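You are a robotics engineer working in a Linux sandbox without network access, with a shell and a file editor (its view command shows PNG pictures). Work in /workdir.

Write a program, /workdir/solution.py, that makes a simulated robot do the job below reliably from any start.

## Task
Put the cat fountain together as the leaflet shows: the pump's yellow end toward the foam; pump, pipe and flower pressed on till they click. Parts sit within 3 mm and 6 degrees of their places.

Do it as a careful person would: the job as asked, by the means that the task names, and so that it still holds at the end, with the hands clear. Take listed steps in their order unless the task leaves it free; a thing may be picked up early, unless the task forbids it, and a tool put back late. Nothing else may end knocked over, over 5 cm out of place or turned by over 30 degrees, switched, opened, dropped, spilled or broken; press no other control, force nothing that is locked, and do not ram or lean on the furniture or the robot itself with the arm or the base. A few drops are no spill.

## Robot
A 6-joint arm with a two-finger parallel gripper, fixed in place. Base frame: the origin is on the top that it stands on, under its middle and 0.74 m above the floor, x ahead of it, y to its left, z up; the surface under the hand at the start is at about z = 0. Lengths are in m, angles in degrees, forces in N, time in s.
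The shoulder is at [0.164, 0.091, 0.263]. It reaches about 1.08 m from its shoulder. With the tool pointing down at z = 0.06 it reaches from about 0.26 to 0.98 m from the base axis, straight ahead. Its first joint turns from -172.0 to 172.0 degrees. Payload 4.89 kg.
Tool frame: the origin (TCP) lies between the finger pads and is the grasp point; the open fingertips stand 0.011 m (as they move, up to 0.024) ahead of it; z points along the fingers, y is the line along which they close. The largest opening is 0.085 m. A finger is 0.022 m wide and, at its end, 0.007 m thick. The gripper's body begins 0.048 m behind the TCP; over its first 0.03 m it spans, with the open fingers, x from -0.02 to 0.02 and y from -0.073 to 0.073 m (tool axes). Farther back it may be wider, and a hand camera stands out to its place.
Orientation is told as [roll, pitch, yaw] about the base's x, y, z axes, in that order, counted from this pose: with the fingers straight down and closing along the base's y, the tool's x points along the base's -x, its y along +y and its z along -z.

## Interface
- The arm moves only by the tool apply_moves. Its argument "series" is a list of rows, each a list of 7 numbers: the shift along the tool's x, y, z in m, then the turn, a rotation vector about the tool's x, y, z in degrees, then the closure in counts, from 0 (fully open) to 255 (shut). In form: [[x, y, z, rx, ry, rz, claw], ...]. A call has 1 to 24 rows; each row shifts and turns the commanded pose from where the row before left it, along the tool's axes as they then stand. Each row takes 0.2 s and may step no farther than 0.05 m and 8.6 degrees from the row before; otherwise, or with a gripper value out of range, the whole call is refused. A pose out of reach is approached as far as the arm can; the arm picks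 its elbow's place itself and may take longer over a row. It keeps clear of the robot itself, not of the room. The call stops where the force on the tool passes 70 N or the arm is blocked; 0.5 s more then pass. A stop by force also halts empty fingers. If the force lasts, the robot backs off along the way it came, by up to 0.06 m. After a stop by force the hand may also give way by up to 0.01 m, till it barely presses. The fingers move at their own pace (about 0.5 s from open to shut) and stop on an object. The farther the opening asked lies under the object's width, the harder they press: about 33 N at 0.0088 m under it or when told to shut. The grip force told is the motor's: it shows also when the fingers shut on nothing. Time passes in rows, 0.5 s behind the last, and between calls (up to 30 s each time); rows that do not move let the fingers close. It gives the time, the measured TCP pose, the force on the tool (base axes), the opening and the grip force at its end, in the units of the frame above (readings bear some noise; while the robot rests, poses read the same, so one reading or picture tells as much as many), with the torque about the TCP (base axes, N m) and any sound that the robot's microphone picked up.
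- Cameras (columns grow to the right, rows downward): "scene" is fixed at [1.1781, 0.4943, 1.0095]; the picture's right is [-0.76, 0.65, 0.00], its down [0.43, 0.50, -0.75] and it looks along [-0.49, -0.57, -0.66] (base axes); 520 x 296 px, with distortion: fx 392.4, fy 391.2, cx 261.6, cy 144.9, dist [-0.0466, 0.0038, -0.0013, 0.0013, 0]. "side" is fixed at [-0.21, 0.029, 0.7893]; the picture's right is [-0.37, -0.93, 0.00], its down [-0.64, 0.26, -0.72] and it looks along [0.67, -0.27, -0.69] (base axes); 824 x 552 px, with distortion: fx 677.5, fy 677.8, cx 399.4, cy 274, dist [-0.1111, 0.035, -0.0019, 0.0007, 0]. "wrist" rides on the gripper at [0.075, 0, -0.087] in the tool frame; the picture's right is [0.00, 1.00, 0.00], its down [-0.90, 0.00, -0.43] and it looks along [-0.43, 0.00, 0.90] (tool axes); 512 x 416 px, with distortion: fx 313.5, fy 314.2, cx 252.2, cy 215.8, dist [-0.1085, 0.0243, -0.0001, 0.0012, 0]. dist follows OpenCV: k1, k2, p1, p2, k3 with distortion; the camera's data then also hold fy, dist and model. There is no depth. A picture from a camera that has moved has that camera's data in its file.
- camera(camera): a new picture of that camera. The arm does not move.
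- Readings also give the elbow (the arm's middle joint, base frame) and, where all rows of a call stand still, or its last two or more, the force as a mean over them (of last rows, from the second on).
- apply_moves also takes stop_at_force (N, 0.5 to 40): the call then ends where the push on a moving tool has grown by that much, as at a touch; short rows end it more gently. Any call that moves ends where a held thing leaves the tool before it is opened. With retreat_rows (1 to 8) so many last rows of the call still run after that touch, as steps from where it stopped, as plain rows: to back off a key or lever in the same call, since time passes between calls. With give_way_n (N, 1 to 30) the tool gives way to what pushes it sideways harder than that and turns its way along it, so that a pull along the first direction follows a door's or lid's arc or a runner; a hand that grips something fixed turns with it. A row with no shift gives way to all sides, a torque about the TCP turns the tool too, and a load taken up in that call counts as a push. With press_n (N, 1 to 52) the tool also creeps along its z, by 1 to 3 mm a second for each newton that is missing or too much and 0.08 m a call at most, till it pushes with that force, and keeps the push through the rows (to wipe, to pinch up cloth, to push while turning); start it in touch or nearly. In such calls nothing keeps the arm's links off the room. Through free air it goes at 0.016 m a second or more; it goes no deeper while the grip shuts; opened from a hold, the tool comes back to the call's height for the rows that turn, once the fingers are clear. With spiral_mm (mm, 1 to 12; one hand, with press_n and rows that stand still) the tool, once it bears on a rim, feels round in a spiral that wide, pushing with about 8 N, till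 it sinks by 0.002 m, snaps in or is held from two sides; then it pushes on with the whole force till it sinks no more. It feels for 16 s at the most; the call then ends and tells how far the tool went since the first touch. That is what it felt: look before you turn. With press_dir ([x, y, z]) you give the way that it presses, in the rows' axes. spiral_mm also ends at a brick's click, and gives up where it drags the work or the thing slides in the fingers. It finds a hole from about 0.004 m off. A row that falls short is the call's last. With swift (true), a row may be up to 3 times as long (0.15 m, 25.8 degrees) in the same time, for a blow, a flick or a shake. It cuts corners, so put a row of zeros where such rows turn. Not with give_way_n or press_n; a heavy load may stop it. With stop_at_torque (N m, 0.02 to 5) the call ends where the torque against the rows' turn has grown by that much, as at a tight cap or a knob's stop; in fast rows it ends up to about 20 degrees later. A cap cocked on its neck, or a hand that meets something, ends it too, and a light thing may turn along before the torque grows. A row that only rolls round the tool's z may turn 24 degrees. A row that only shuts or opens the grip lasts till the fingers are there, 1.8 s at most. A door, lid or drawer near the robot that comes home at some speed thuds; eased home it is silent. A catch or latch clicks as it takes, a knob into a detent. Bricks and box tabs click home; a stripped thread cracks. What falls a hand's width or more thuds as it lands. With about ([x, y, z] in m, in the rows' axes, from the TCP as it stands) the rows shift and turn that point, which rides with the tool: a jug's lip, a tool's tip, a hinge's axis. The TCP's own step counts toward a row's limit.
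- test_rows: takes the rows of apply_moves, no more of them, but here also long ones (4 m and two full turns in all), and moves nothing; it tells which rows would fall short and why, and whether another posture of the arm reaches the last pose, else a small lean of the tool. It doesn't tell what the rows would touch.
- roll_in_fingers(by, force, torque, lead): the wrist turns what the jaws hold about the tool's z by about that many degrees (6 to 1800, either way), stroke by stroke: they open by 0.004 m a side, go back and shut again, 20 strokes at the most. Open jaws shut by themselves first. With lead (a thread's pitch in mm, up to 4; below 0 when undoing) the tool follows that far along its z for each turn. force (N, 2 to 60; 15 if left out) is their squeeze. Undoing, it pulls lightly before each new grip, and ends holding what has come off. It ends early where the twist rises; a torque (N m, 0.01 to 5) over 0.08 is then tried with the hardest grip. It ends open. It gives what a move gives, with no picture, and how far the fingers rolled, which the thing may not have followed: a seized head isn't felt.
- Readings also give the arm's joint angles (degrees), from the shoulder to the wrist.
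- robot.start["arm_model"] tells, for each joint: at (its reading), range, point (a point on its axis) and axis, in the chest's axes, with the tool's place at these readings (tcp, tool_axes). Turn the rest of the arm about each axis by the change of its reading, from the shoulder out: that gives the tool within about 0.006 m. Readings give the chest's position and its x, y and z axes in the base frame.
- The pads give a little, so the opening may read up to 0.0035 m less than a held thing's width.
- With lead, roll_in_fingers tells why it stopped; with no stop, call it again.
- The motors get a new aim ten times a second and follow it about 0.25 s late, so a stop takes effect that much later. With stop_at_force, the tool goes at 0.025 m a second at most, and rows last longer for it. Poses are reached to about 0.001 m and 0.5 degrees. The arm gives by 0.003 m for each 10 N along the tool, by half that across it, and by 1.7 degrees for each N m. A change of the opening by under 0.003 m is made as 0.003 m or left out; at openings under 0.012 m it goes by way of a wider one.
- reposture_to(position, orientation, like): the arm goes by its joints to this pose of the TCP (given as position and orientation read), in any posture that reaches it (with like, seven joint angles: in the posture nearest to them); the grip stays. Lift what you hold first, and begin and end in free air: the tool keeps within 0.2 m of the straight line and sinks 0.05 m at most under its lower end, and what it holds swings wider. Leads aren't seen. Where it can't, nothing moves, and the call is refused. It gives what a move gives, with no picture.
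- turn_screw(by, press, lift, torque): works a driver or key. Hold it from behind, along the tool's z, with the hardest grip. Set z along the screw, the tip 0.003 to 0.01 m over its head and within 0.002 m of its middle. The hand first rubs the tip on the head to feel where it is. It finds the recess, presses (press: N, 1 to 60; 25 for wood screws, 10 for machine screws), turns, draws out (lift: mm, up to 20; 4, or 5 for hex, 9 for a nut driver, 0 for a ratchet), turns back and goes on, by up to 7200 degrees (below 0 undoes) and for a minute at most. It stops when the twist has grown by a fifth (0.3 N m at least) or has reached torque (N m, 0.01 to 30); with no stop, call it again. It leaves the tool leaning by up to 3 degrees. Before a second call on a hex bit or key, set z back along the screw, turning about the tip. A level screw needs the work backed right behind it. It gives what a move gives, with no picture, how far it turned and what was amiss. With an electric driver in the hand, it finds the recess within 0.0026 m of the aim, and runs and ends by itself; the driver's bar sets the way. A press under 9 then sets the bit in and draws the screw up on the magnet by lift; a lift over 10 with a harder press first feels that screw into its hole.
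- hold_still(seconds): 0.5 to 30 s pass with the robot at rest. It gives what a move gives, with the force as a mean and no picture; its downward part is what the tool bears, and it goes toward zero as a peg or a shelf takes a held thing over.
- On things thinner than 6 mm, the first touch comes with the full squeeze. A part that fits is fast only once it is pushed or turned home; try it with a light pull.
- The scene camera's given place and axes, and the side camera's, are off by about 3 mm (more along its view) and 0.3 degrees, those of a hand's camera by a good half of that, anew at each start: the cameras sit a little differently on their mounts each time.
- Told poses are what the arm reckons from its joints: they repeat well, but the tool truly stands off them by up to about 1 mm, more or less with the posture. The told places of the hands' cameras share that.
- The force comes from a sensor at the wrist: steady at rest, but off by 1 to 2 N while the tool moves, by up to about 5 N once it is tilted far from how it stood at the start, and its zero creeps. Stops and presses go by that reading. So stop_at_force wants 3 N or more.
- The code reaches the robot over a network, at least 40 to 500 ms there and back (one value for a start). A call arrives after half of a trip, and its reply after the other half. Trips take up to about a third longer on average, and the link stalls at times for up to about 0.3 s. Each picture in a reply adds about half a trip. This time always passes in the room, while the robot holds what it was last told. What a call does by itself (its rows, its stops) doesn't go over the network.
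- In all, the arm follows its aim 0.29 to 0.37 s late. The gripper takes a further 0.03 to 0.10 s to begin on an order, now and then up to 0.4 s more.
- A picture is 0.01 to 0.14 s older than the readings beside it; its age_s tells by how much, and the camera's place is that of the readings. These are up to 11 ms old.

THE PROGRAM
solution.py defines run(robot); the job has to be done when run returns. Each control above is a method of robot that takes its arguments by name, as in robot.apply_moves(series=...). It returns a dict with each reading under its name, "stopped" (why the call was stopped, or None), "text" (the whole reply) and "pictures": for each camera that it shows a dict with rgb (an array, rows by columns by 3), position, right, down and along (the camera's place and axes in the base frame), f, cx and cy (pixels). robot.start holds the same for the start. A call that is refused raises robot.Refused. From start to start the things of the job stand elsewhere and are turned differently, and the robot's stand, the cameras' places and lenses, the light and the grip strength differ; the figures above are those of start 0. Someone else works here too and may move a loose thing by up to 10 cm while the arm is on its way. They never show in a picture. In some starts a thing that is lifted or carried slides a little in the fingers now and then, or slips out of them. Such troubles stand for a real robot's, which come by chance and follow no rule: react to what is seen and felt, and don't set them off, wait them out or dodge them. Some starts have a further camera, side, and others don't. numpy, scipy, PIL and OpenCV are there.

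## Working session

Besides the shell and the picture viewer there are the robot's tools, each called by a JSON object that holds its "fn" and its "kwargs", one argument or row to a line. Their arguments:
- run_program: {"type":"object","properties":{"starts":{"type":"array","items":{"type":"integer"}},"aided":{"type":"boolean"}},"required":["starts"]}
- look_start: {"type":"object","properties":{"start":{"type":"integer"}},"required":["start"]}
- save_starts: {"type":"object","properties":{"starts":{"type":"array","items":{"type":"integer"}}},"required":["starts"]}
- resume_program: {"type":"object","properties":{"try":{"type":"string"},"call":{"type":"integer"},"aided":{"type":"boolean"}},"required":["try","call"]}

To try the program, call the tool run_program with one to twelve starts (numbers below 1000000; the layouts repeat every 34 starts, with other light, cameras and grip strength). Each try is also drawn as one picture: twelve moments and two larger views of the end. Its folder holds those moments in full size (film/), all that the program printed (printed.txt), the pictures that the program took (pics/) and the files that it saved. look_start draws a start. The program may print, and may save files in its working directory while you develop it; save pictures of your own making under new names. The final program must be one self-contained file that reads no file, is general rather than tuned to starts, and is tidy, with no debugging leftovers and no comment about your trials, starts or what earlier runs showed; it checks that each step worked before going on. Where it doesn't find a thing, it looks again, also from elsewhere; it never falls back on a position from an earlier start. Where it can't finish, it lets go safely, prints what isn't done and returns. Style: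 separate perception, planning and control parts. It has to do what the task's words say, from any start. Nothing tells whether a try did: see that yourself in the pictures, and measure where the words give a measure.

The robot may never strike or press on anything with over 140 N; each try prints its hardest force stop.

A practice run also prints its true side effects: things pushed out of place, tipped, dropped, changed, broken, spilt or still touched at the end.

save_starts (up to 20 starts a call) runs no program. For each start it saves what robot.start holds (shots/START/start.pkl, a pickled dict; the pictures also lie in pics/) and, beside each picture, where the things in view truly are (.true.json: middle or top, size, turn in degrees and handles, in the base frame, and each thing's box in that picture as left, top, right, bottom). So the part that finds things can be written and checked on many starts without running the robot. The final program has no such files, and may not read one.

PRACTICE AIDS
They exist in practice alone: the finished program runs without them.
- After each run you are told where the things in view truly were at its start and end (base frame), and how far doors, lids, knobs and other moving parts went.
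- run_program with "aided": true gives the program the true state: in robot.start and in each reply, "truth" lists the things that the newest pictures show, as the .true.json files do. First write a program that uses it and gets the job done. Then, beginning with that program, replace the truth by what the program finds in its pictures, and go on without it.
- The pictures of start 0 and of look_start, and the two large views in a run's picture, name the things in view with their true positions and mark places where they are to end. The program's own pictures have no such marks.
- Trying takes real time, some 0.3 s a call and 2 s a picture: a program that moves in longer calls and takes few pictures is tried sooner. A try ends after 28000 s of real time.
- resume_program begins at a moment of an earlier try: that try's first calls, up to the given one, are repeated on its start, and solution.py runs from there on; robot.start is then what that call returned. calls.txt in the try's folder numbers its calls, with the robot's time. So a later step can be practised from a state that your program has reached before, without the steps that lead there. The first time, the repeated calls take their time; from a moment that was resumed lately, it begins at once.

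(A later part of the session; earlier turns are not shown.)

```bash
cd /workdir/dev; cat src/a3_fit.py src/a4a_find.py src/a4b_eye.py
```

```text
# ======================================================================================
# Perception: pictures and edge fitting
# ======================================================================================

def ramp(values, start, end):
    return np.clip((values - start) / (end - start), 0.0, 1.0)


def colour_maps(rgb):
    """How well each pixel fits each colour, judged against the beige of the table."""
    logs = np.log(rgb + 6)
    red, blue, light = logs[..., 0] - logs[..., 1], logs[..., 2] - logs[..., 1], logs[..., 1]
    table = (red > 0) & (red < 0.22) & (blue > -0.42) & (blue < -0.11) & (light > 3.8)
    usual = [np.median(channel[table]) for channel in (red, blue, light)] if table.mean() > 0.05 else (0.09, -0.24, 5.0)
    red, blue, light = red - usual[0], blue - usual[1], light - usual[2]
    return [ramp(red, -0.14, -0.3) * ramp(blue, 0.5, 0.38),
            ramp(blue, 0.28, 0.42) * ramp(red, -0.1, -0.2),
            ramp(blue, -0.1, -0.3) * ramp(red, 0.3, 0.18),
            ramp(red, -0.03, -0.1) * ramp(blue, 0.2, 0.1) * ramp(red, -0.4, -0.3),
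            ramp(light, -0.2, -0.6) * ramp(red, -0.4, -0.25),
            ramp(blue, 0.03, 0.1) * ramp(red, -0.3, -0.2) * ramp(light, -1.5, -1.0),
            ramp(np.hypot(red, blue), 0.14, 0.07)]


class View:
    """A picture and its camera. The hand camera's also knows where the hand was."""

    def __init__(self, picture, tool=None, opening=None):
        axes = np.column_stack([picture["right"], picture["down"], picture["along"]])
        self.told = pose(Rotation.from_matrix(axes).as_matrix(), picture["position"])
        self.camera = self.told
        self.tool, self.opening = tool, opening
        self.focal = np.array([picture["f"], picture.get("fy", picture["f"])])
        self.centre = np.array([picture["cx"], picture["cy"]])
        self.lens = np.array(picture.get("dist", np.zeros(5)), float)
        self.rgb = np.asarray(picture["rgb"], np.float32)
        self.size = np.array(self.rgb.shape[1::-1])
        smooth = cv2.GaussianBlur(self.rgb, (0, 0), 0.8)
        self.slopes = [cv2.Sobel(smooth, cv2.CV_32F, dx, 1 - dx, scale=0.125) for dx in (1, 0)]
        steepness = np.sqrt((self.slopes[0] ** 2 + self.slopes[1] ** 2).mean(axis=2))
        self.grain = max(0.4, float(np.percentile(steepness, 40)))

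    @cached_property
    def colours(self):
        return colour_maps(cv2.GaussianBlur(self.rgb, (0, 0), 0.7))

    def blockers(self, solids=()):
        """These solids of the room, and the hand if the camera rides on it, in the camera's frame."""
        to_camera = inverse(self.camera)
        hand = [] if self.tool is None else [solid.at(self.tool) for solid in hand_solids(self.opening)]
        return [solid.at(to_camera) for solid in hand + list(solids)]

    def pixels(self, points):
        """Where points given in the camera's frame show."""
        flat = np.clip(points[..., :2] / np.maximum(points[..., 2:], 1e-6), -1.5, 1.5)
        x, y = flat[..., 0], flat[..., 1]
        k1, k2, p1, p2, k3 = self.lens
        r2 = x * x + y * y
        gain = 1 + r2 * (k1 + r2 * (k2 + r2 * k3))
        bent = np.stack([x * gain + 2 * p1 * x * y + p2 * (r2 + 2 * x * x),
                         y * gain + p1 * (r2 + 2 * y * y) + 2 * p2 * x * y], axis=-1)
        return self.centre + self.focal * bent

    def project(self, points):
        return self.pixels(moved(inverse(self.camera), points))

    def contains(self, pixels, margin=2):
        return ((pixels >= margin) & (pixels <= self.size - 1 - margin)).all(axis=-1)


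def lookup(image, pixels):
    return cv2.remap(image, pixels.astype(np.float32), None, cv2.INTER_LINEAR, borderMode=cv2.BORDER_REPLICATE)


# A shape in a view: place(x) is its pose in the camera's frame for the unknowns x,
# and the blockers are solids in that frame which may stand in the way.
Sight = namedtuple("Sight", "view shape place blockers")
Fit = namedtuple("Fit", "x score count spread")


class EdgeScan:
    """Edge strength across every visible sample, and how the unknowns would move it."""

    STEP = 0.5

    def __init__(self, sights, x, sigma, reach):
        self.offsets = np.arange(-reach, reach + 0.01, self.STEP)
        scans = [self._scan(sight, x, sigma) for sight in sights]
        self.strength, self.slope, self.weight = (np.concatenate(column) for column in zip(*scans))
        before, middle, after = self.strength[:, :-2], self.strength[:, 1:-1], self.strength[:, 2:]
        self.peaks = np.where((middle > before) & (middle >= after), middle, 0.0)
        bend = np.minimum(before - 2 * middle + after, -1e-9)
        self.peak_at = self.offsets[1:-1] + self.STEP * np.clip(0.5 * (before - after) / bend, -0.5, 0.5)

    def _scan(self, sight, x, sigma):
        view, place = sight.view, sight.place(x)
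        index, points = sight.shape.visible(place, sight.blockers)
        pixels = view.pixels(moved(place, points))
        inside = view.contains(pixels)
        samples, points, pixels = sight.shape.samples[index[inside]], points[inside], pixels[inside]
        if not len(points):
            return np.zeros((0, len(self.offsets))), np.zeros((0, len(x))), np.zeros(0)
        along = unit(view.pixels(moved(place, points + 1e-4 * samples[:, 3:6])) - pixels)
        across = np.c_[-along[:, 1], along[:, 0]]
        slope = np.column_stack([
            ((view.pixels(moved(sight.place(x + 0.01 * step), points)) - pixels) * across).sum(axis=1) / 0.01
            for step in np.diag(sigma)])
        line = pixels[:, None] + self.offsets[None, :, None] * across[:, None]
        gx, gy = (sum(lookup(image, line + side * along[:, None]) for side in (-1.0, 0.0, 1.0)) / 3
                  for image in view.slopes)
        normal = gx * across[:, :1, None] + gy * across[:, 1:, None]
        tangent = gx * along[:, :1, None] + gy * along[:, 1:, None]
        steep = np.sqrt(np.maximum(0.0, (normal ** 2 - 2 * tangent ** 2).mean(axis=2)))
        steep[normal.sum(axis=2) * samples[:, 13:14] > 0] *= 0.25
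        steep = np.maximum(0.0, steep - view.grain)
        return steep / (steep + 2.0 + 2 * view.grain), slope, samples[:, 14]

    def guesses(self, start, keep=6):
        """The best of many trial steps (in units of sigma), spread over the prior."""
        trials = start + np.random.default_rng(0).uniform(-2, 2, (2500, len(start)))
        some = np.linspace(0, len(self.weight) - 1, min(400, len(self.weight))).astype(int)
        width = self.offsets[-1] / 8 / self.STEP
        broad = ndimage.gaussian_filter1d(ndimage.maximum_filter1d(self.strength[some], int(width) + 1), width / 2)
        at = np.rint((trials @ self.slope[some].T - self.offsets[0]) / self.STEP).astype(int)
        within = (at >= 0) & (at < len(self.offsets))
        scores = (broad[np.arange(len(some)), np.clip(at, 0, len(self.offsets) - 1)] * within) @ self.weight[some]
        return trials[np.argsort(-scores)[:keep]]

    def _match(self, step, width):
        miss = self.peak_at - (self.slope @ step)[:, None]
        merit = self.peaks * np.exp(-0.5 * (miss / width) ** 2)
        rows, best = np.arange(len(merit)), merit.argmax(axis=1)
        return miss[rows, best], merit[rows, best] * self.weight

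    def settle(self, step, prior, widths):
        """Robust least squares from a first step; gives the step, its score and its covariance."""
        for width in widths:
            miss, merit = self._match(step, width)
            stiffness = self.slope.T @ (self.slope * merit[:, None]) * 0.3 + np.eye(len(step))
            step = step + np.linalg.solve(stiffness, self.slope.T @ (merit * miss) * 0.3 + prior - step)
        score = self._match(step, 0.8)[1].sum() / self.weight.sum()
        return step, score, np.linalg.inv(stiffness)


def fit_edges(sights, sigma, reach=16.0, start=None):
    """The unknowns x, expected within sigma of zero, that best lay the shapes on the pictures."""
    sigma = np.asarray(sigma, float)
    x = np.zeros(len(sigma)) if start is None else np.array(start, float)
    for stage, span in enumerate((reach, 5.0, 3.0)):
        scan = EdgeScan(sights, x, sigma, span)
        if len(scan.weight) < 12:
            return Fit(x, 0.0, 0, sigma)
        prior, steps, widths = -x / sigma, [np.zeros(len(x))], (1.5, 1.0, 0.8, 0.7, 0.7)
        if stage == 0 and reach > 5:
            steps, widths = steps + list(scan.guesses(prior)), (3.0, 2.5, 2.0) + widths
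        results = [scan.settle(step, prior, widths) for step in steps]
        step, score, covariance = max(results, key=lambda result: result[1] - 0.002 * ((result[0] - prior) ** 2).sum())
        x = x + step * sigma
    return Fit(x, score, len(scan.weight), np.sqrt(np.diag(covariance)) * sigma)


# ======================================================================================
# Perception: finding things
# ======================================================================================

Found = namedtuple("Found", "pose score")
LYING = (0.005, 0.005, 0.0004, 0.2, 0.2, 6.0)


def colour_match(means):
    return np.prod([0.2 + 0.8 * mean for mean in means], axis=0)


def colours_seen(view, shape, where, solids=()):
    """How well the picture has the shape's colours at this pose, from 0.2 or less up to 1."""
    means, blockers = [], view.blockers(solids)
    for colour, spots in shape.spots.items():
        points = moved(inverse(view.camera) @ where, spots)
        pixels = view.pixels(points)
        shows = view.contains(pixels) & ~np.any([solid.hides(points) for solid in blockers] or [False], axis=0)
        means.append(lookup(view.colours[colour], pixels[None, shows]).mean() if shows.any() else 0.6)
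    return float(colour_match(means))


def refit(view, shape, guess, sigma, solids=(), pivot=None, reach=12.0):
    """The pose near the guess that fits the picture; sigma is told along and about the pivot's axes."""
    pivot = pose(position=guess[:3, 3]) if pivot is None else pivot
    before, after = inverse(view.camera) @ pivot, inverse(pivot) @ guess
    fit = fit_edges([Sight(view, shape, lambda x: before @ nudge(x) @ after, view.blockers(solids))], sigma, reach)
    return Found(pivot @ nudge(fit.x) @ after, fit.score)


class Overhead:
    """A picture redrawn on level planes as if seen from above, to slide the shapes over."""

    DIRECTIONS, UNSEEN = 8, 0.3

    def __init__(self, view, centre, half_width, cell, solids=()):
        self.view, self.cell, self.solids, self.layers = view, cell, solids, {}
        steps = np.arange(-half_width, half_width, 4 * cell)
        points = np.stack(np.meshgrid(centre[0] + steps, centre[1] + steps, [0.02]), axis=-1).reshape(-1, 3)
        seen = moved(inverse(view.camera), points)
        shows = view.contains(view.pixels(seen)) & (seen[:, 2] > 0)
        low, high = (points[shows].min(axis=0), points[shows].max(axis=0)) if shows.any() else (points[0], points[0])
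        self.xs, self.ys = (np.arange(low[axis], high[axis] + 2 * cell, cell) for axis in (0, 1))
        columns, rows = np.meshgrid(*(np.arange(0.0, size, 4) + 1.5 for size in view.size))
        rays = np.stack([columns, rows], axis=-1).reshape(-1, 1, 2)
        lens = np.array([[view.focal[0], 0, view.centre[0]], [0, view.focal[1], view.centre[1]], [0, 0, 1]])
        rays = np.c_[cv2.undistortPoints(rays, lens, view.lens)[:, 0], np.ones(len(rays))]
        rays *= (view.camera[2, 3] / np.maximum(-rays @ view.camera[2, :3], 0.05))[:, None]
        hidden = np.any([solid.hides(rays) for solid in view.blockers(solids)] or [np.zeros(len(rays))], axis=0)
        self.open = cv2.resize(1 - hidden.reshape(rows.shape).astype(np.float32), tuple(map(int, view.size)))

    def layer(self, z):
        """Maps of the edges by direction, and of the colours, on the plane nearest to this height."""
        level = round(z / (2 * self.cell))
        if level not in self.layers:
            points = np.stack(np.meshgrid(self.xs, self.ys, [level * 2 * self.cell]), axis=-1)[:, :, 0]
            pixels = self.view.project(points)
            shows = (self.view.contains(pixels, 3) & (lookup(self.open, pixels) > 0.9)).astype(np.float32)
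            image = cv2.GaussianBlur(lookup(self.view.rgb, pixels), (0, 0), 0.8)
            gx, gy = (cv2.Sobel(image, cv2.CV_32F, dx, 1 - dx, scale=0.125) for dx in (1, 0))
            xx, xy, yy = ((a * b).mean(axis=2) for a, b in ((gx, gx), (gx, gy), (gy, gy)))
            edges = []
            for angle in np.arange(self.DIRECTIONS) * 2 * np.pi / self.DIRECTIONS:
                normal = (xx + yy) / 2 - float(np.cos(angle)) * (xx - yy) / 2 - float(np.sin(angle)) * xy
                steep = np.maximum(0, np.sqrt(np.maximum(0, 5 * normal - 4 * (xx + yy))) - self.view.grain)
                edges.append(cv2.GaussianBlur(steep / (steep + 2.0 + 2 * self.view.grain), (0, 0), 0.9))
            edges = [edge - 0.5 * across for edge, across in zip(edges, np.roll(edges, self.DIRECTIONS // 2, axis=0))]
            colours = [lookup(colour, pixels) for colour in self.view.colours]
            self.layers[level] = [shows * (chart - self.UNSEEN / 2) for chart in edges + colours]
        return self.layers[level]

    def _mean(self, points, charts):
        """For every cell, the mean of the charts at these offsets from it."""
        total = np.zeros((len(self.ys), len(self.xs)), np.float32)
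        height, width = total.shape
        for (x, y, z), chart in zip(points, charts):
            dx, dy = round(x / self.cell), round(y / self.cell)
            if abs(dx) < width and abs(dy) < height:
                total[max(0, -dy):height - max(0, dy), max(0, -dx):width - max(0, dx)] += \
                    self.layer(z)[chart][max(0, dy):height + min(0, dy), max(0, dx):width + min(0, dx)]
        return total / len(points) + self.UNSEEN / 2

    def candidates(self, kind, rest, count):
        """The likeliest poses of a kind that lies in this rest pose."""
        index, points = kind.shape.visible(POINTING_DOWN @ shift(z=-0.6) @ rest)
        samples = kind.shape.samples[index]
        some = np.searchsorted(np.cumsum(samples[:, 14]), (np.arange(64) + 0.5) / 64 * samples[:, 14].sum())
        radius = np.linalg.norm(moved(rest, points)[:, :2], axis=1).max()
        period = kind.period if rest[2, 2] > 0.99 else 360
        yaws = np.linspace(0, period, int(period / np.clip(np.degrees(2.5 * self.cell / radius), 3, 12)), False)
        scores = []
        for yaw in yaws:
            place = turn(Z, yaw) @ rest
            along = samples[some, 3:6] @ place[:3, :3].T
            charts = np.rint(heading(along.T) / 180 * self.DIRECTIONS).astype(int) % self.DIRECTIONS
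            colours = [self._mean(moved(place, spots), [self.DIRECTIONS + colour] * len(spots))
                       for colour, spots in kind.shape.spots.items()]
            scores.append(self._mean(moved(place, points[some]), charts) * colour_match(colours))
        scores = np.array(scores)
        peaks = np.argwhere((scores == ndimage.maximum_filter(scores, (5, 9, 9), mode=("wrap", "nearest", "nearest")))
                            & (scores > max(0.05, 0.5 * scores.max())))
        peaks = peaks[np.argsort(-scores[tuple(peaks.T)])[:count]]
        return [flat_pose(self.xs[x], self.ys[y], yaws[yaw]) @ rest for yaw, y, x in peaks]

    def find(self, kind, count=4, rests=None):
        """Sightings of a kind on the table, the best first."""
        found = []
        for rest in rests or kind.rests[:1]:
            for guess in self.candidates(kind, rest, count):
                sigma = np.array(LYING) * (self.cell / 0.003, self.cell / 0.003, 1, 1, 1, 0.7)
                where, score = refit(self.view, kind.shape, guess, sigma, self.solids, guess @ inverse(rest), 8.0)
                found.append(Found(where, score * colours_seen(self.view, kind.shape, where, self.solids)))
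        return sorted(found, key=lambda sighting: -sighting.score)


class Room:
    """What is known of the things on the table."""

    def __init__(self, bowl, leaflet):
        self.bowl, self.leaflet = bowl, leaflet
        self.loose, self.seated = [], {}
        self.held = None

    def fountain(self):
        return [self.bowl] + list(self.seated.values())

    def fixtures(self):
        """The leaflet, the wall behind it and the wall of the corner to its left."""
        walls = Solid.box((-3, 0.08, 0), (3, 1, 3)), Solid.box((-3, -3, 0), (-0.72, 1, 3))
        return ([solid.at(self.leaflet.pose, 0.012) for solid in LEAFLET.shape.solids]
                + [wall.at(self.leaflet.pose) for wall in walls])

    def obstacles(self, but=None):
        solids = self.fixtures() + [solid for thing in self.fountain() if thing is not but for solid in thing.solids()]
        return solids + [solid.at(thing.pose, 0.004) for thing in self.loose if thing is not but
                         for solid in thing.kind.shape.solids]

    def screens(self, but=None):
        """The solids that can hide something."""
        things = [self.leaflet] + self.fountain() + self.loose + ([self.held] if self.held else [])
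        return STAND + [solid for thing in things if thing is not but for solid in thing.solids()]

    def cells(self, size):
        """Points of the table in front of the leaflet, as far as the arm reaches."""
        grid = np.array(list(itertools.product(np.arange(-0.56, 0.57, size), np.arange(-0.7, 0.01, size), [0.0])))
        grid = moved(self.leaflet.pose, grid)
        radius = np.linalg.norm(grid[:, :2] - SHOULDER[:2], axis=1)
        return grid[(radius > 0.17) & (radius < 1.08)]

    def spots(self):
        """Places to put a part down: well inside the table."""
        cells = self.cells(0.05)
        x, y, _ = moved(inverse(self.leaflet.pose), cells).T
        return cells[(np.abs(x) < 0.34) & (y > -0.61) & (y < -0.15), :2]

    def move_fountain(self, change):
        for thing in self.fountain():
            thing.pose = change @ thing.pose


def find_landmarks(views):
    """The bowl, and the leaflet that stands behind it, from the fixed cameras' pictures."""
    bowls = [found for view in views for found in Overhead(view, (0.3, 0.0), 1.0, 0.004, STAND).find(BOWL)]
    if not bowls:
        return None
    bowl = max(bowls, key=lambda found: found.score)
    leaflets = []
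    for view in views:
        for found in Overhead(view, bowl.pose[:2, 3], 0.9, 0.008).find(LEAFLET, 10):
            x, y = (inverse(found.pose) @ bowl.pose)[:2, 3]
            if abs(x) < 0.5 and -0.7 < y < -0.12 and inverse(found.pose)[1, 3] < -0.25:
                leaflets.append(found)
    if not leaflets:
        return None
    return bowl, max(leaflets, key=lambda found: found.score)


def calibrate(views, thing, solids):
    """The hand camera's true place on its mount, and a thing's pose, from views all round the thing."""
    def sight(view):
        return Sight(view, thing.kind.shape,
                     lambda x: inverse(view.told @ nudge(x[3:])) @ thing.pose @ flat_pose(*x[:3]), view.blockers(solids))

    fit = fit_edges([sight(view) for view in views], (0.003, 0.003, 1.5, 0.002, 0.002, 0.002, 0.2, 0.2, 0.2), 10.0)
    return nudge(fit.x[3:]), Found(thing.pose @ flat_pose(*fit.x[:3]), fit.score)


def refit_fountain(view, room, sigma=(0.003, 0.003, 0.0005, 0.15, 0.15, 1.5), reach=12.0):
    """How the bowl with all that is in it has moved from where it was thought to be."""
    pivot = room.bowl.pose
    before = inverse(view.camera) @ pivot

    def sight(thing):
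        after = inverse(pivot) @ thing.pose
        return Sight(view, thing.kind.shape, lambda x: before @ nudge(x) @ after, view.blockers(room.screens(thing)))

    fit = fit_edges([sight(thing) for thing in room.fountain()], sigma, reach)
    log("fountain fit", fit.x * [1e3, 1e3, 1e3, 1, 1, 1], fit.score, fit.count, fit.spread * [1e3, 1e3, 1e3, 1, 1, 1])  #dev
    return Found(pivot @ nudge(fit.x) @ inverse(pivot), fit.score)


def nearest_variant(kind, where, near):
    return min((where @ turn(Z, yaw) for yaw in np.arange(0, 360, kind.period)),
               key=lambda variant: turn_between(variant, near))
```

```bash
cd /workdir/dev; cat src/a5_plan.py src/a6_tasks.py
```

```text
# ======================================================================================
# Planning: the arm and the room
# ======================================================================================

SHOULDER = np.array([0.06, 0.0, 0.2631])
UPPER_ARM, FOREARM, SIDE_STEP, WRIST_LINK, HAND_LENGTH = 0.425, 0.392, 0.134, 0.1, 0.242
JOINTS_LOW = np.array([-168.0, -30.0, 14.0, -60.0, 20.0, -171.0])
JOINTS_HIGH = np.array([168.0, 108.0, 157.5, 268.0, 160.0, 171.0])
TABLE = Solid.box((-3, -3, -1), (3, 3, 0))
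STAND = [Solid.box((-0.125, -0.22, 0.07), (0.148, 0.122, 0.1)), Solid.drum(0.12, 0.0, 0.07),
         Solid.drum(0.075, 0.1, 0.2).at(shift(0.06))]
POLE = Solid.drum(0.03, 0.1, 1.2).at(shift(-0.08, -0.168))
ROW_LENGTH, ROW_TURN = 0.04, 7.5


def cross(a, b):
    return np.array([a[1] * b[2] - a[2] * b[1], a[2] * b[0] - a[0] * b[2], a[0] * b[1] - a[1] * b[0]])


def joints_for(tool):
    """The elbow-up joint angles for a tool pose, or None."""
    ahead = tool[:3, 2]
    wrist = tool[:3, 3] - HAND_LENGTH * ahead - SHOULDER
    radius = np.hypot(wrist[0], wrist[1])
    if radius < SIDE_STEP + 0.01:
        return None
    pan = np.arctan2(wrist[1], wrist[0]) - np.arcsin(SIDE_STEP / radius)
    out, side = np.array([np.cos(pan), np.sin(pan), 0.0]), np.array([-np.sin(pan), np.cos(pan), 0.0])
    link = unit(cross(ahead, side))
    far, high = (wrist - WRIST_LINK * link) @ out, wrist[2] - WRIST_LINK * link[2]
    cosine = (far ** 2 + high ** 2 - UPPER_ARM ** 2 - FOREARM ** 2) / (2 * UPPER_ARM * FOREARM)
    if abs(cosine) > 1:
        return None
    elbow = np.arccos(cosine)
    lift = np.arctan2(far, high) - np.arctan2(FOREARM * np.sin(elbow), UPPER_ARM + FOREARM * cosine)
    pitch = lift + elbow + np.pi / 2 - np.arctan2(link @ out, link[2])
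    roll = np.arctan2(cross(tool[:3, 0], link) @ ahead, -link @ tool[:3, 0])
    return np.degrees([pan, lift, elbow, pitch, np.arccos(np.clip(ahead @ side, -1, 1)), roll])


def balls(start, end, radius, count):
    return np.c_[np.linspace(start, end, count), np.full(count, radius)]


def posture(joints):
    """The tool's pose, and the shoulder with the upper arm, the forearm and the wrist as balls."""
    pan, lift, elbow, pitch, swing, roll = np.radians(joints)
    out, side = np.array([np.cos(pan), np.sin(pan), 0.0]), np.array([-np.sin(pan), np.cos(pan), 0.0])
    upper, lower, link = (out * np.sin(angle) + Z * np.cos(angle)
                          for angle in (lift, lift + elbow, lift + elbow + np.pi / 2 - pitch))
    bend = SHOULDER + UPPER_ARM * upper
    end = bend + FOREARM * lower
    wrist = end + SIDE_STEP * side + WRIST_LINK * link
    ahead = side * np.cos(swing) + cross(side, link) * np.sin(swing)
    x = -link * np.cos(roll) - cross(ahead, link) * np.sin(roll)
    tool = pose(np.column_stack([x, cross(ahead, x), ahead]), wrist + HAND_LENGTH * ahead)
    near = np.vstack([balls(SHOULDER, SHOULDER + 0.16 * side, 0.06, 4), balls(SHOULDER - 0.1 * Z, SHOULDER, 0.06, 3),
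                      balls(SHOULDER + 0.138 * side, bend + 0.138 * side, 0.052, 9)])
    middle = np.vstack([balls(bend, bend + 0.138 * side, 0.06, 4), balls(bend, end, 0.04, 9)])
    far = np.vstack([balls(end - 0.013 * side, end + 0.127 * side, 0.042, 4),
                     balls(wrist - 0.11 * link, wrist + 0.01 * link, 0.042, 4),
                     balls(wrist - 0.02 * ahead, wrist + 0.07 * ahead, 0.042, 3)])
    return tool, near, middle, far


class Bodies:
    """Many solids, to be measured against many balls at once."""

    def __init__(self, solids):
        self.normals = np.vstack([solid.normals for solid in solids])
        self.offsets = np.concatenate([solid.offsets for solid in solids])
        self.firsts = np.cumsum([0] + [len(solid.offsets) for solid in solids[:-1]])

    def gap(self, rows):
        gaps = np.maximum.reduceat(self.normals @ rows[:, :3].T - self.offsets[:, None], self.firsts)
        return float((gaps.min(axis=0) - rows[:, 3]).min())


def straight(start, goal, length=ROW_LENGTH):
    """Poses along the straight line to the goal, one for each row."""
    count = int(np.ceil(max(distance(start, goal) / length, turn_between(start, goal) / ROW_TURN, 1)))
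    return [between(start, goal, (index + 1) / count) for index in range(count)]


class Space:
    """Where the hand can be among some solids, at one opening and with what it holds."""

    STAND, POLE = Bodies(STAND), Bodies([POLE])

    def __init__(self, solids, opening, load=np.zeros((0, 3))):
        self.room = Bodies([TABLE] + solids)
        self.hand = np.vstack([hand_balls(opening), np.c_[load, np.zeros(len(load))]])

    def clearance(self, tool):
        """The gap to the room; below zero also where the arm cannot take this pose."""
        joints = joints_for(tool)
        if joints is None:
            return -1.0
        slack = 0.02 * min((joints - JOINTS_LOW).min(), (JOINTS_HIGH - joints).min())
        _, near, middle, far = posture(joints)
        hand = np.c_[moved(tool, self.hand[:, :3]), self.hand[:, 3]]
        outer = np.vstack([hand, far])
        own = min((spatial.distance.cdist(outer[:, :3], near[:, :3]) - outer[:, 3:] - near[:, 3]).min(),
                  self.STAND.gap(outer), self.POLE.gap(np.vstack([outer, middle, near])))
        thick = hand[:, 3] > 0
        return min(slack, 5 * (own - 0.014), self.room.gap(hand[~thick]),
                   self.room.gap(np.vstack([hand[thick], far, middle])) - 0.008)

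    def least_clearance(self, start, goal):
        least = self.clearance(start)
        for tool in straight(start, goal, 0.012):
            if least < 0:
                break
            least = min(least, self.clearance(tool))
        return least

    def _sweep(self, first, last, needed):
        """The poses of a move by the joints, one for each row, or None if it comes too close."""
        rough = [posture(joints)[0] for joints in np.linspace(first, last, 9)]
        rows = 8 * max(max(distance(a, b) / ROW_LENGTH, turn_between(a, b) / ROW_TURN) for a, b in zip(rough, rough[1:]))
        tools = [posture(joints)[0] for joints in np.linspace(first, last, 2 * int(rows + 1) + 1)[1:]]
        if all(self.clearance(tool) >= needed(tool) for tool in tools[3::4] + tools):
            return tools[1::2]
        return None

    def route(self, start, goal):
        """A clear way to the goal, as direct as may be, or None."""
        return self._route(start, goal, 0.025) or self._route(start, goal, 0.008)

    def _route(self, start, goal, margin):
        ends = [(end, self.clearance(end) - 0.002) for end in (start, goal)]
        if ends[0][1] < -0.9 or ends[1][1] < -0.002:
            return None

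        def needed(tool):
            return min([margin] + [gap + 0.15 * distance(tool, end) for end, gap in ends])

        stops = [start, goal] + [via for via in detours(start) + detours(goal) if self.clearance(via) >= needed(via)]
        joints = [joints_for(stop) for stop in stops]
        lengths = np.array([[0.02 + distance(a, b) + turn_between(a, b) / 900 for a in stops] for b in stops])
        sweeps = {}
        while True:
            before = csgraph.dijkstra(lengths, indices=0, return_predecessors=True)[1]
            if before[1] < 0:
                return None
            legs = [(before[1], 1)]
            while legs[0][0] != 0:
                legs.insert(0, (before[legs[0][0]], legs[0][0]))
            for a, b in legs:
                sweeps[a, b] = sweeps.get((a, b)) or self._sweep(joints[a], joints[b], needed)
                if not sweeps[a, b]:
                    lengths[a, b] = 0
                    break
            else:
                return [tool for leg in legs for tool in sweeps[leg]]


def detours(tool):
    """Poses by which to leave or reach a tight one: higher up, farther back, aside, or upright at an easy radius."""
    vias = [raised(tool, height) for height in (0.04, 0.09, 0.15)] + [tool @ shift(z=-back) for back in (0.05, 0.12)]
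    vias += [shift(x, y, z) @ tool for x, y in circle(0.07, 6) for z in (0.01, 0.05)]
    joints = joints_for(tool)
    for lift, elbow in ((10.0, 122.0), (0.0, 112.0), (25.0, 85.0)):
        vias.append(posture([np.clip(joints[0], -90, 90), lift, elbow, lift + elbow, 90.0, joints[5]])[0])
    return vias


# ======================================================================================
# Planning: holds, stopovers and viewpoints
# ======================================================================================

BACK_OFF = 0.04
Grip = namedtuple("Grip", "cost opening")
Transfer = namedtuple("Transfer", "cost hold target opening release")


def tilt(tool):
    return angle_between(tool[:3, 2], -Z)


def variants(kind, seat):
    """All poses in which a kind fills this seat."""
    return [seat @ turn(Z, yaw) for yaw in np.arange(0, 360, kind.period)]


def outline_points(kind):
    """Points all over a part, to keep it clear of the room while it is carried."""
    points = kind.shape.samples[:, :3]
    return points[np.unique(np.rint(points / 0.012), axis=0, return_index=True)[1]]


def lifted(tool):
    """Just clear of the table, and back the way that the hand came."""
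    return raised(tool, 0.012) @ shift(z=-0.02)


def hover_height(kind, seat):
    """How far over its seat a part is measured before it goes in."""
    return max(kind.entry + 0.025, 0.095 - seat[2, 3])


class Site:
    """A part at one pose among other solids: how the hand can take it there, or leave it."""

    def __init__(self, kind, where, solids, rise=None, spares=(0.018, 0.012, 0.007)):
        self.where, self.rise, self.spares = where, rise, spares
        self.solids, self.own = solids, Thing(kind, where).solids()
        self.spaces, self.grips = {}, {}

    def _fits(self, hold, opening):
        if opening not in self.spaces:
            self.spaces[opening] = Space(self.solids + self.own, opening), Space(self.solids, opening)
        beside, holding = self.spaces[opening]
        tool = self.where @ hold.tool
        shut = tool @ shift(z=tip_reach(hold.width) - tip_reach(opening))
        return (beside.least_clearance(shut, tool @ shift(z=-BACK_OFF)) > 0.001
                and holding.least_clearance(tool, raised(tool, self.rise) if self.rise else lifted(tool)) > 0.001)

    def grip(self, hold):
        """The widest opening that fits for this hold and what it costs, or None."""
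        if id(hold) not in self.grips:
            tool, grip = self.where @ hold.tool, None
            if tilt(tool) < 66 and self._fits(hold, hold.width + self.spares[-1]):
                spare = next(spare for spare in self.spares if self._fits(hold, hold.width + spare))
                cost = (tilt(tool) / 45) ** 2 + 40 * (self.spares[0] - spare) + 0.2 * (joints_for(tool)[5] / 170) ** 4
                grip = Grip(cost, hold.width + spare)
            self.grips[id(hold)] = grip
        return self.grips[id(hold)]


def best_transfer(holds, source, targets, limit=np.inf):
    """The cheapest way to take a part from one site to one of some others, or None."""
    def least_cost(hold, site):
        return hold.cost + (tilt(source.where @ hold.tool) / 45) ** 2 + 1.5 * (tilt(site.where @ hold.tool) / 45) ** 2

    best = None
    for least, hold, site in sorted(((least_cost(hold, site), hold, site) for hold in holds for site in targets),
                                    key=lambda option: option[0]):
        if least >= (best.cost if best else limit):
            break
        take = source.grip(hold)
        leave = take and site.grip(hold)
        if leave:
            swing = abs(joints_for(source.where @ hold.tool)[5] - joints_for(site.where @ hold.tool)[5])
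            cost = hold.cost + take.cost + 1.5 * leave.cost + swing / 900
            if cost < (best.cost if best else limit):
                best = Transfer(cost, hold, site.where, take.opening, leave.opening)
    return best


def stopovers(kind, source, solids, spots):
    """Sites on the bare table where a part can be put down to be taken again."""
    room = Bodies(solids + STAND)
    points = outline_points(kind)
    places = []
    for spot, yaw in itertools.product(spots, range(0, 360, 30)):
        where = flat_pose(*spot, yaw) @ kind.rests[0]
        gap = room.gap(np.c_[moved(where, points), np.zeros(len(points))])
        if gap > 0.02:
            awkward = abs(np.linalg.norm(spot - SHOULDER[:2]) - 0.55)
            places.append((distance(source, where) + 2 * awkward - 3 * min(gap, 0.08), len(places), where))
    return [Site(kind, where, solids, spares=(0.012, 0.007)) for *_, where in sorted(places)]


def plan_transfer(thing, seat, solids, spots, banned=()):
    """How to bring a part to its seat; where no one hold does it well, to a stopover first."""
    kind = thing.kind
    holds = [hold for hold in kind.holds if not any(hold is other for other in banned)]
    source = Site(kind, thing.pose, solids)
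    seats = [Site(kind, where, solids, hover_height(kind, where), (0.01, 0.006)) for where in variants(kind, seat)]
    direct = best_transfer(holds, source, seats)
    if direct and direct.cost < kind.fair_cost:
        return direct, True
    takers = [hold for hold in holds if source.grip(hold)]
    givers = [hold for hold in holds if any(site.grip(hold) for site in seats)]
    for limit in (kind.fair_cost, direct.cost - 0.5 if direct else np.inf):
        for site in stopovers(kind, thing.pose, solids, spots)[:150] if takers and givers else ():
            first = best_transfer(givers, site, seats, limit) and best_transfer(takers, source, [site])
            if first:
                return first, False
    return direct, True


def viewpoints(point, span, leans=(0, 25, -20, 45)):
    """Tool poses whose camera looks at a point from this far, with how little each is liked."""
    for yaw, lean in itertools.product(range(0, 360, 30), leans):
        rotation = turn(Z, yaw) @ turn(Y, lean) @ POINTING_DOWN
        yield abs(lean - 10) / 60, shift(*point) @ rotation @ inverse(CAMERA_MOUNT @ shift(z=span))
```

```bash
cd /workdir/dev; cat src/a7_arm.py src/a8_job.py; cat devhooks.py build.py vw.py show.sh common.py
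```

```text
# ======================================================================================
# Control: the arm
# ======================================================================================

class Setback(Exception):
    """A step went wrong in a way that looking again may mend."""


class Arm:
    """Moves the hand. Rows build on the commanded pose, so that is tracked here as the aim."""

    GIVE = 0.0003  # metres for each newton along the tool

    def __init__(self, robot):
        self.robot, self.claw, self.clicks = robot, 0, 0
        self._read(robot.start)
        self.aim = self.tool

    def _read(self, reply):
        rotation = Rotation.from_euler("xyz", reply["orientation"], degrees=True).as_matrix()
        self.tool = pose(rotation, reply["position"]) @ POINTING_DOWN
        self.opening, self.force = reply["grip_width"], np.array(reply["contact_force"])
        self.stopped = reply.get("stopped")
        self.clicks += "click" in reply.get("text", "").lower()
        log_reply(self, reply)  #dev

    def _rows(self, start, tools):
        steps = [inverse(a) @ b for a, b in zip([start] + tools, tools)]
        return [[*map(float, step[:3, 3]), *map(float, rotation_vector(step)), self.claw] for step in steps]

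    def _send(self, tools, **options):
        self._read(self.robot.apply_moves(series=self._rows(self.aim, tools), **options))
        self.aim = tools[-1]

    def can_follow(self, tools):
        reply = self.robot.test_rows(series=self._rows(self.aim, tools))
        log("test_rows", reply["text"][:200])  #dev
        return "would fall short" not in reply["text"]

    def follow(self, tools):
        """Goes through free air, a row for each pose."""
        for first in range(0, len(tools), 24):
            self._send(tools[first:first + 24])
            if self.stopped or distance(self.aim, self.tool) > 0.008:
                self.aim = self.tool
                raise Setback(f"the arm stopped on its way ({self.stopped})")
        astray = distance(self.aim, self.tool) > 0.002 or turn_between(self.aim, self.tool) > 1
        self.aim = between(self.aim, self.tool, 1.0 if astray else 0.2)

    def move(self, goal, length=0.02):
        self.follow(straight(self.aim, goal, length))

    def feel(self, goal, force=4.0, length=0.003):
        """Goes straight toward the goal until it touches something; tells whether it did."""
        start = self.aim
        way = goal[:3, 3] - start[:3, 3]
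        self._send(straight(start, goal, max(length, np.linalg.norm(way) / 23)), stop_at_force=force)
        if self.stopped:
            self.aim = between(start, goal, (self.tool[:3, 3] - start[:3, 3]) @ way / (way @ way))
        return bool(self.stopped)

    def press(self, force, rows=8, spiral=None):
        """Pushes straight down, feeling round for the hole if asked to."""
        options = {"press_n": force}
        if tilt(self.aim) > 1:
            options["press_dir"] = [float(part) for part in -self.aim[2, :3]]
        if spiral:
            options["spiral_mm"] = spiral
        self._send([self.aim] * rows, **options)
        push = self.tool[:3, :3].T @ -self.force
        self.aim = self.tool @ shift(*(self.GIVE * push * (0.5, 0.5, 1.0)))

    def ease(self):
        """Takes the push off, without moving what is held."""
        self._send([self.tool])

    def set_opening(self, opening, wait=True):
        self.claw = int(np.clip(round(255 * (1 - opening / WIDEST)), 0, 255))
        if wait:
            self._send([self.aim])


# ======================================================================================
# Control: the job
# ======================================================================================

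class Job:
    def __init__(self, robot):
        self.robot, self.arm = robot, Arm(robot)
        self.mount_error = np.eye(4)
        self.room = None
        self.hold = None

    # ---- looking

    def shoot(self, label=""):
        picture = self.robot.camera(camera="wrist")["pictures"]["wrist"]
        view = View(picture, self.arm.tool, self.arm.opening)
        view.camera = view.told @ self.mount_error
        if self.room.held:
            self.room.held.pose = self.arm.tool @ inverse(self.hold.tool)
        log_view(self, picture, view, label)  #dev
        return view

    def space(self, but=None):
        if self.room.held:
            load = moved(inverse(self.hold.tool), outline_points(self.room.held.kind))
            return Space(self.room.obstacles(but), self.hold.width, load)
        return Space(self.room.obstacles(but), WIDEST * (1 - self.arm.claw / 255))

    def travel(self, goal):
        route = self.space().route(self.arm.aim, goal)
        if route is None:
            raise Setback("there is no clear way")
        self.arm.follow(route)

    def look_at(self, point, span, leans=(0, 25, -20, 45), liking=lambda tool: 0.0, but=None):
        """Brings the hand camera to see a point and takes a picture; None if it cannot get there."""
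        space, now, options = self.space(), joints_for(self.arm.aim), []
        for cost, tool in viewpoints(point, span, leans):
            if space.clearance(tool) > 0.03:
                camera = tool @ CAMERA_MOUNT
                target = moved(inverse(camera), [point])
                cost += 3 * any(solid.at(inverse(camera)).hides(target)[0] for solid in self.room.screens(but))
                options.append((cost + liking(tool) + np.abs(joints_for(tool) - now).max() / 200, len(options), tool))
        for *_, tool in sorted(options)[:4]:
            route = space.route(self.arm.aim, tool)
            if route:
                self.arm.follow(route)
                return self.shoot("look")
        return None

    def get_bearings(self):
        views = [View(picture) for name, picture in self.robot.start["pictures"].items() if name != "wrist"]
        bowl, leaflet = find_landmarks(views)
        log("landmarks", bowl.score, leaflet.score)  #dev
        self.room = room = Room(Thing(BOWL, bowl.pose), Thing(LEAFLET, leaflet.pose))
        self.arm.set_opening(WIDEST, wait=False)
        centre = moved(room.bowl.pose, (0, 0, 0.04))
        views = []
        for _ in range(3):
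            def liking(tool):
                return sum(max(0.0, 100 - turn_between(tool, view.tool)) / 30 for view in views)
            views.append(self.look_at(centre, 0.26, (0, 25), liking, room.bowl))
            if len(views) == 1:
                found = Overhead(views[0], centre, 0.2, 0.002, room.screens(room.bowl)).find(BOWL)
                log("bowl", [f.score for f in found])  #dev
                room.bowl.pose = found[0].pose
        self.mount_error, found = calibrate(views, room.bowl, room.screens(room.bowl))
        log("mount", self.mount_error[:3, 3] * 1e3, rotation_vector(self.mount_error), found.score)  #dev
        room.bowl.pose = flat_pose(*found.pose[:2, 3], heading(found.pose[:2, 0]))

    def survey(self):
        room = self.room
        cells = room.cells(0.04)
        unseen = np.ones(len(cells))
        closeness = np.exp(-(spatial.distance.cdist(cells, cells) / 0.22) ** 2)
        worth = np.exp(-(np.linalg.norm(cells - room.bowl.pose[:3, 3], axis=1) / 0.7) ** 2)
        sightings = []
        for _ in range(9):
            index = np.argmax(closeness @ (unseen * worth) * (0.3 + unseen))
            view = self.look_at(cells[index] + 0.03 * Z, 0.42)
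            unseen[closeness[index] > 0.85] = 0
            if view is None:
                continue
            loose, room.loose = room.loose, []
            screens = room.screens()
            seen = moved(inverse(view.camera), cells)
            unseen[view.contains(view.pixels(seen), 35) & (seen[:, 2] < 0.6)
                   & ~np.any([solid.hides(seen) for solid in view.blockers(screens[:4])], axis=0)] = 0
            overhead = Overhead(view, cells[index], 0.45, 0.002, screens)
            for kind in {step.kind for step in STEPS}:
                found = overhead.find(kind, 4, kind.rests)
                log("  ", kind.name, [(round(f.score, 2), off_truth(kind, f.pose)) for f in found[:4]])  #dev
                sightings += [(f.score / (0.6 if kind is PIPE else 1), kind, f.pose) for f in found]
            for score, kind, where in sorted(sightings, key=lambda sighting: -sighting[0]):
                wanted = sum(step.kind is kind for step in STEPS) > sum(thing.kind is kind for thing in room.loose)
                others = Bodies([solid for thing in room.fountain() + room.loose for solid in thing.solids()])
                points = moved(where, outline_points(kind)) * (1, 1, 0) + 0.0035 * Z
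                if score > 0.35 and wanted and others.gap(np.c_[points, np.zeros(len(points))]) > 0:
                    room.loose.append(Thing(kind, where))
            log("survey", [(t.kind.name, off_truth(t.kind, t.pose)) for t in room.loose], unseen.mean())  #dev
            if len(room.loose) == len(STEPS):
                return

    # ---- taking a part

    def confirm(self, thing, wide):
        """Measures a loose part from where the hand is; tells how far it was from where it was thought to be."""
        view = self.shoot("confirm " + thing.kind.name)
        kind, screens = thing.kind, self.room.screens(thing)
        rest = min(kind.rests, key=lambda rest: angle_between(rest[2, :3], thing.pose[2, :3]))
        found = [refit(view, kind.shape, thing.pose, LYING, screens)]
        found = [Found(found[0].pose, found[0].score * colours_seen(view, kind.shape, found[0].pose, screens))]
        if wide:
            found += Overhead(view, thing.pose[:2, 3], 0.2, 0.0015, screens).find(kind, 3, [rest])
        log("confirm", kind.name, [(round(f.score, 2), off_truth(kind, f.pose)) for f in found])  #dev
        best = max(found, key=lambda f: f.score)
        if best.score < found[0].score + 0.03:
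            best = found[0]
        before, thing.pose = thing.pose, best.pose
        thing.pose = nearest_variant(kind, thing.pose, before) if rest[2, 2] > 0.99 else thing.pose
        return distance(before, thing.pose) < 0.012 and turn_between(before, thing.pose) < 12

    def take(self, thing, transfer):
        arm, hold = self.arm, transfer.hold
        arm.set_opening(transfer.opening, wait=False)
        space, pick = self.space(), thing.pose @ hold.tool
        back = next((back for back in (0.11, 0.08, 0.06) if space.least_clearance(
            pick @ shift(z=-back), pick @ shift(z=-BACK_OFF)) > 0.002), BACK_OFF)
        self.travel(pick @ shift(z=-back))
        if not self.confirm(thing, True):
            raise Setback("the part lies elsewhere")
        arm.move(thing.pose @ hold.tool @ shift(z=-BACK_OFF))
        if not self.confirm(thing, False):
            raise Setback("the part lies elsewhere")
        pick = thing.pose @ hold.tool
        arm.move(pick @ shift(z=-BACK_OFF + 0.005))
        if arm.feel(pick, 6.0, 0.005):
            arm.move(pick @ shift(z=-BACK_OFF))
            raise Setback("the fingers met something")
        arm.set_opening(hold.width - 0.006 if thing.kind.soft else 0.0)
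        log("gripped", arm.opening, hold.width)  #dev
        self.room.loose.remove(thing)
        self.room.held, self.hold = thing, hold
        arm.follow([raised(arm.aim, 0.006), raised(arm.aim, 0.012), lifted(arm.aim)])
        self.measure_held(self.shoot("lifted"))

    def measure_held(self, view):
        thing = self.room.held
        pivot = view.tool @ shift(z=tip_reach(self.hold.width) - PAD)
        found = refit(view, thing.kind.shape, thing.pose, (0.002, 0.0006, 0.002, 0.7, 2.5, 1.5),
                      self.room.screens(thing), pivot, 16.0)
        change = inverse(pivot) @ found.pose @ inverse(thing.pose) @ pivot
        log("held", thing.kind.name, change[:3, 3] * 1e3, rotation_vector(change), found.score)  #dev
        thing.pose = found.pose
        self.hold = self.hold._replace(tool=inverse(found.pose) @ view.tool)

    # ---- putting it down

    def let_go(self, opening):
        arm, thing = self.arm, self.room.held
        thing.pose = arm.tool @ inverse(self.hold.tool)
        arm.set_opening(opening)
        self.room.held = None
        arm.move(arm.aim @ shift(z=-BACK_OFF), 0.015)

    def put_down(self, transfer):
        arm, thing = self.arm, self.room.held
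        self.travel(lifted(transfer.target @ self.hold.tool))
        self.measure_held(self.shoot("over stopover"))
        arm.move(raised(transfer.target, 0.008) @ self.hold.tool)
        arm.feel(raised(transfer.target, -0.003) @ self.hold.tool, 4.0, 0.002)
        self.let_go(transfer.release)
        thing.pose = transfer.target
        self.room.loose.append(thing)

    def insert(self, step, transfer):
        arm, room, kind, thing = self.arm, self.room, step.kind, self.room.held
        seat = inverse(room.bowl.pose) @ transfer.target
        for height in (hover_height(kind, transfer.target), kind.entry + 0.008):
            goal = raised(room.bowl.pose @ seat, height) @ self.hold.tool
            self.travel(goal) if height > kind.entry + 0.01 else arm.move(goal)
            view = self.shoot("hover " + kind.name)
            self.measure_held(view)
            room.move_fountain(refit_fountain(view, room).pose)
            room.move_fountain(flat_pose(*room.bowl.pose[:2, 3], heading(room.bowl.pose[:2, 0])) @ inverse(room.bowl.pose))
            log("bowl", off_truth(BOWL, room.bowl.pose))  #dev
        target = room.bowl.pose @ seat

        def report(what):
            offset = inverse(target) @ arm.tool @ inverse(self.hold.tool)
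            log(what, kind.name, offset[:3, 3] * 1e3, rotation_vector(offset), arm.force, arm.stopped)  #dev
            return offset[2, 3]

        arm.move(raised(target, kind.entry + 0.005) @ self.hold.tool)
        report("above")
        arm.feel(raised(target, -0.008) @ self.hold.tool)
        height = report("touch")
        if height > (0.005 if kind.clicks else 0.003):
            self.shoot("stuck")
            arm.press(25 if kind.clicks else 9, spiral=4)
            report("spiral")
        elif kind.clicks:
            for force in (10, 20, 32):
                arm.press(force)
                report("press")
        arm.ease()
        report("eased")
        self.shoot("seated")
        self.let_go(transfer.release)
        room.seated[step.name] = thing
        arm.move(raised(arm.aim, 0.04))
        view = self.shoot("check " + kind.name)
        room.move_fountain(refit_fountain(view, room).pose)
        found = refit(view, kind.shape, thing.pose, (0.002, 0.002, 0.002, 1, 1, 2), room.screens(thing))
        offset = inverse(room.bowl.pose @ seat) @ found.pose
        log("check", kind.name, offset[:3, 3] * 1e3, rotation_vector(offset), found.score)  #dev
        thing.pose = found.pose

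    def do(self, step):
        room = self.room
        for _ in range(5):
            thing = next(thing for thing in room.loose if thing.kind is step.kind)
            transfer, final = plan_transfer(thing, room.bowl.pose @ step.seat, room.obstacles(thing), room.spots())
            log("PLAN", step.name, final, transfer.cost, tilt(thing.pose @ transfer.hold.tool), tilt(transfer.target @ transfer.hold.tool))  #dev
            try:
                self.take(thing, transfer)
            except Setback as setback:
                log("SETBACK", setback)  #dev
                if room.held:
                    raise
                continue
            if final:
                return self.insert(step, transfer)
            self.put_down(transfer)


def run(robot):
    job = Job(robot)
    job.get_bearings()
    job.survey()
    for step in STEPS:
        job.do(step)


# ---- dev hooks
import pickle, time
np.set_printoptions(suppress=True, precision=2, linewidth=200)
NAMES={'fountain bowl':'bowl','fountain pump':'pump','foam strainer':'foam','riser pipe':'pipe','filter holder':'holder','carbon filter':'filter','drinking dish':'dish','flower spout':'flower'}
DEV = dict(truth={}, n=0, t=0.0)
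def log(*a):
    print(f"[{DEV['t']:.0f}]", *[round(float(x), 4) if isinstance(x, (float, np.floating)) else x for x in a], flush=True)
def note_truth(reply):
    T = reply.get('truth') or []
    T = T.get('things', []) if isinstance(T, dict) else T
    for t in T:
        if t.get('name') in NAMES:
            L = DEV['truth'].setdefault(NAMES[t['name']], [])
            L.insert(0, t); del L[(6 if t['name'] == 'carbon filter' else 1):]
def log_reply(arm, reply):
    DEV['t'] = reply.get('time_s', 0.0); note_truth(reply)
    known = ('time_s', 'position', 'orientation', 'contact_force', 'ft_torque', 'grip_width', 'finger_force', 'joint', 'elbow', 'chest', 'mean force', 'truth')
    extra = [l for l in reply.get('text', '').split('\n') if l.strip() and not l.startswith(known)]
    if extra and DEV['t']: log('   >', ' / '.join(extra)[:420].replace("the commanded pose now lies on the row's line, as far along as the tool got", ''))
def off_truth(kind, where):
    L = DEV['truth'].get(kind.name)
    if not L: return None
    c = moved(where, (0, 0, {'pipe': .0375}.get(kind.name, 0.0)))
    t = min(L, key=lambda t: np.linalg.norm(c[:2] - t['centre'][:2]))
    yaw = heading(where[:2, 2] if abs(where[2, 2]) < .5 else where[:2, 0])
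    return '%.1f,%.1f,%.0f' % (*((c[:2] - t['centre'][:2]) * 1e3), wrap(yaw - t['yaw'], 360 if abs(where[2, 2]) < .5 else kind.period))
def log_view(job, picture, view, label):
    DEV['n'] += 1; r = job.room
    pickle.dump(dict(picture={k: v for k, v in picture.items() if k != 'rgb'}, png=cv2.imencode('.png', picture['rgb'])[1], tool=view.tool, opening=view.opening, mount=job.mount_error, label=label,
        bowl=r.bowl.pose, leaflet=r.leaflet.pose, loose=[(t.kind.name, t.pose) for t in r.loose], seated=[(n, t.kind.name, t.pose) for n, t in r.seated.items()],
        held=r.held and (r.held.kind.name, r.held.pose), hold=job.hold and tuple(job.hold), truth={k: list(v) for k, v in DEV['truth'].items()}), open('v%03d.pkl' % DEV['n'], 'wb'))
    log('view', DEV['n'], label)
class Spy:
    def __init__(s, robot): s.r = robot
    def __getattr__(s, name): return getattr(s.r, name)
    def camera(s, **k):
        d = s.r.camera(**k); note_truth(d); return d
_run = run
def run(robot):
    _run(Spy(robot))
import sys,re,lib
src=lib.source()
if 'final' in sys.argv:
    src=''.join(l for l in src.splitlines(True) if not l.rstrip().endswith('#dev'))
else:
    src+=open('/workdir/dev/devhooks.py').read()
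    for a in sys.argv[1:]: src+=open(a).read()
compile(src,'solution.py','exec')
open('/workdir/solution.py','w').write(src); print(len(src.splitlines()),'lines')
import lib,sys,glob,pickle; exec(lib.source()); exec(open('/workdir/dev/devhooks.py').read())
from vis import gam,grid,save
K={k.name:k for k in (BOWL,PUMP,FOAM,PIPE,HOLDER,FILTER,DISH,FLOWER,LEAFLET)}
def loadv(run,n):
    d=pickle.load(open(glob.glob(f'/workdir/runs/{run}*/v{n:03d}.pkl')[0],'rb'))
    v=View(dict(d['picture'],rgb=cv2.imdecode(d['png'],1)),d['tool'],d['opening']); v.camera=v.told@d['mount']
    r=Room(Thing(BOWL,d['bowl']),Thing(LEAFLET,d['leaflet'])); r.loose=[Thing(K[k],p) for k,p in d['loose']]; r.seated={n:Thing(K[k],p) for n,k,p in d['seated']}
    r.held=d['held'] and Thing(K[d['held'][0]],d['held'][1]); DEV['truth']=d['truth']
    return v,r,d
def overlay(v,r,things,f=1.5,box=None,g=0.7):
    im=cv2.resize(gam(v.rgb,g),None,fx=f,fy=f,interpolation=cv2.INTER_CUBIC)
    for t in things:
        place=inverse(v.camera)@t.pose; i,p=t.kind.shape.visible(place,v.blockers(r.screens(t)))
        for u in v.pixels(moved(place,p)):
            if np.abs(u).max()<2000: cv2.circle(im,tuple(np.rint(((u+0.5)*f-0.5)*8).astype(int)),7,(255,0,0) if t is not r.held else (255,0,255),-1,cv2.LINE_AA,3)
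    if box: im=im[int(box[1]*f):int(box[3]*f),int(box[0]*f):int(box[2]*f)]
    return np.ascontiguousarray(im)
if __name__=='__main__':
    ims=[]; f=float(sys.argv[2])
    for n in map(int,sys.argv[3:]):
        v,r,d=loadv(sys.argv[1],n); im=overlay(v,r,r.fountain()+r.loose+([r.held] if r.held else []),f)
        cv2.putText(im,f"{n} {d['label']}",(5,18),0,.6,(255,255,0),2); ims.append(im)
    save('a',grid(ims,max(1,int(1600/(512*f)))))
#!/bin/bash
sed -e 's/np.float64//g' -e "s/stopped in row [0-9]*: the force on the tool changed by as much as was asked;.*/TOUCH/" /workdir/runs/$1*/printed.txt | grep -v '\] view '
import json,pickle,glob,numpy as np
def truth(s):
    out=[]
    for f in sorted(glob.glob(f'/workdir/shots/{s}/pics/*.true.json')):
        for t in json.load(open(f))['things']:
            if not any(o['name']==t['name'] and o['centre']==t['centre'] for o in out): out.append(t)
    return out
def start(s): return pickle.load(open(f'/workdir/shots/{s}/start.pkl','rb'))
NAMES={'fountain bowl':'bowl','fountain pump':'pump','foam strainer':'foam','riser pipe':'pipe','filter holder':'holder','carbon filter':'filter','drinking dish':'dish','flower spout':'flower','leaflet':'leaflet'}
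def things(s,G,T=None):
    out=[]
    for t in (truth(s) if T is None else T):
        if t['name'] in NAMES:
            k=G[NAMES[t['name']].upper()]; out.append(G['Thing'](k,G['flat_pose'](*t['centre'][:2],t['yaw'])@k.rests[1 if k.name=='pipe' and t['tilt']==0 else 0]))
    return out
```

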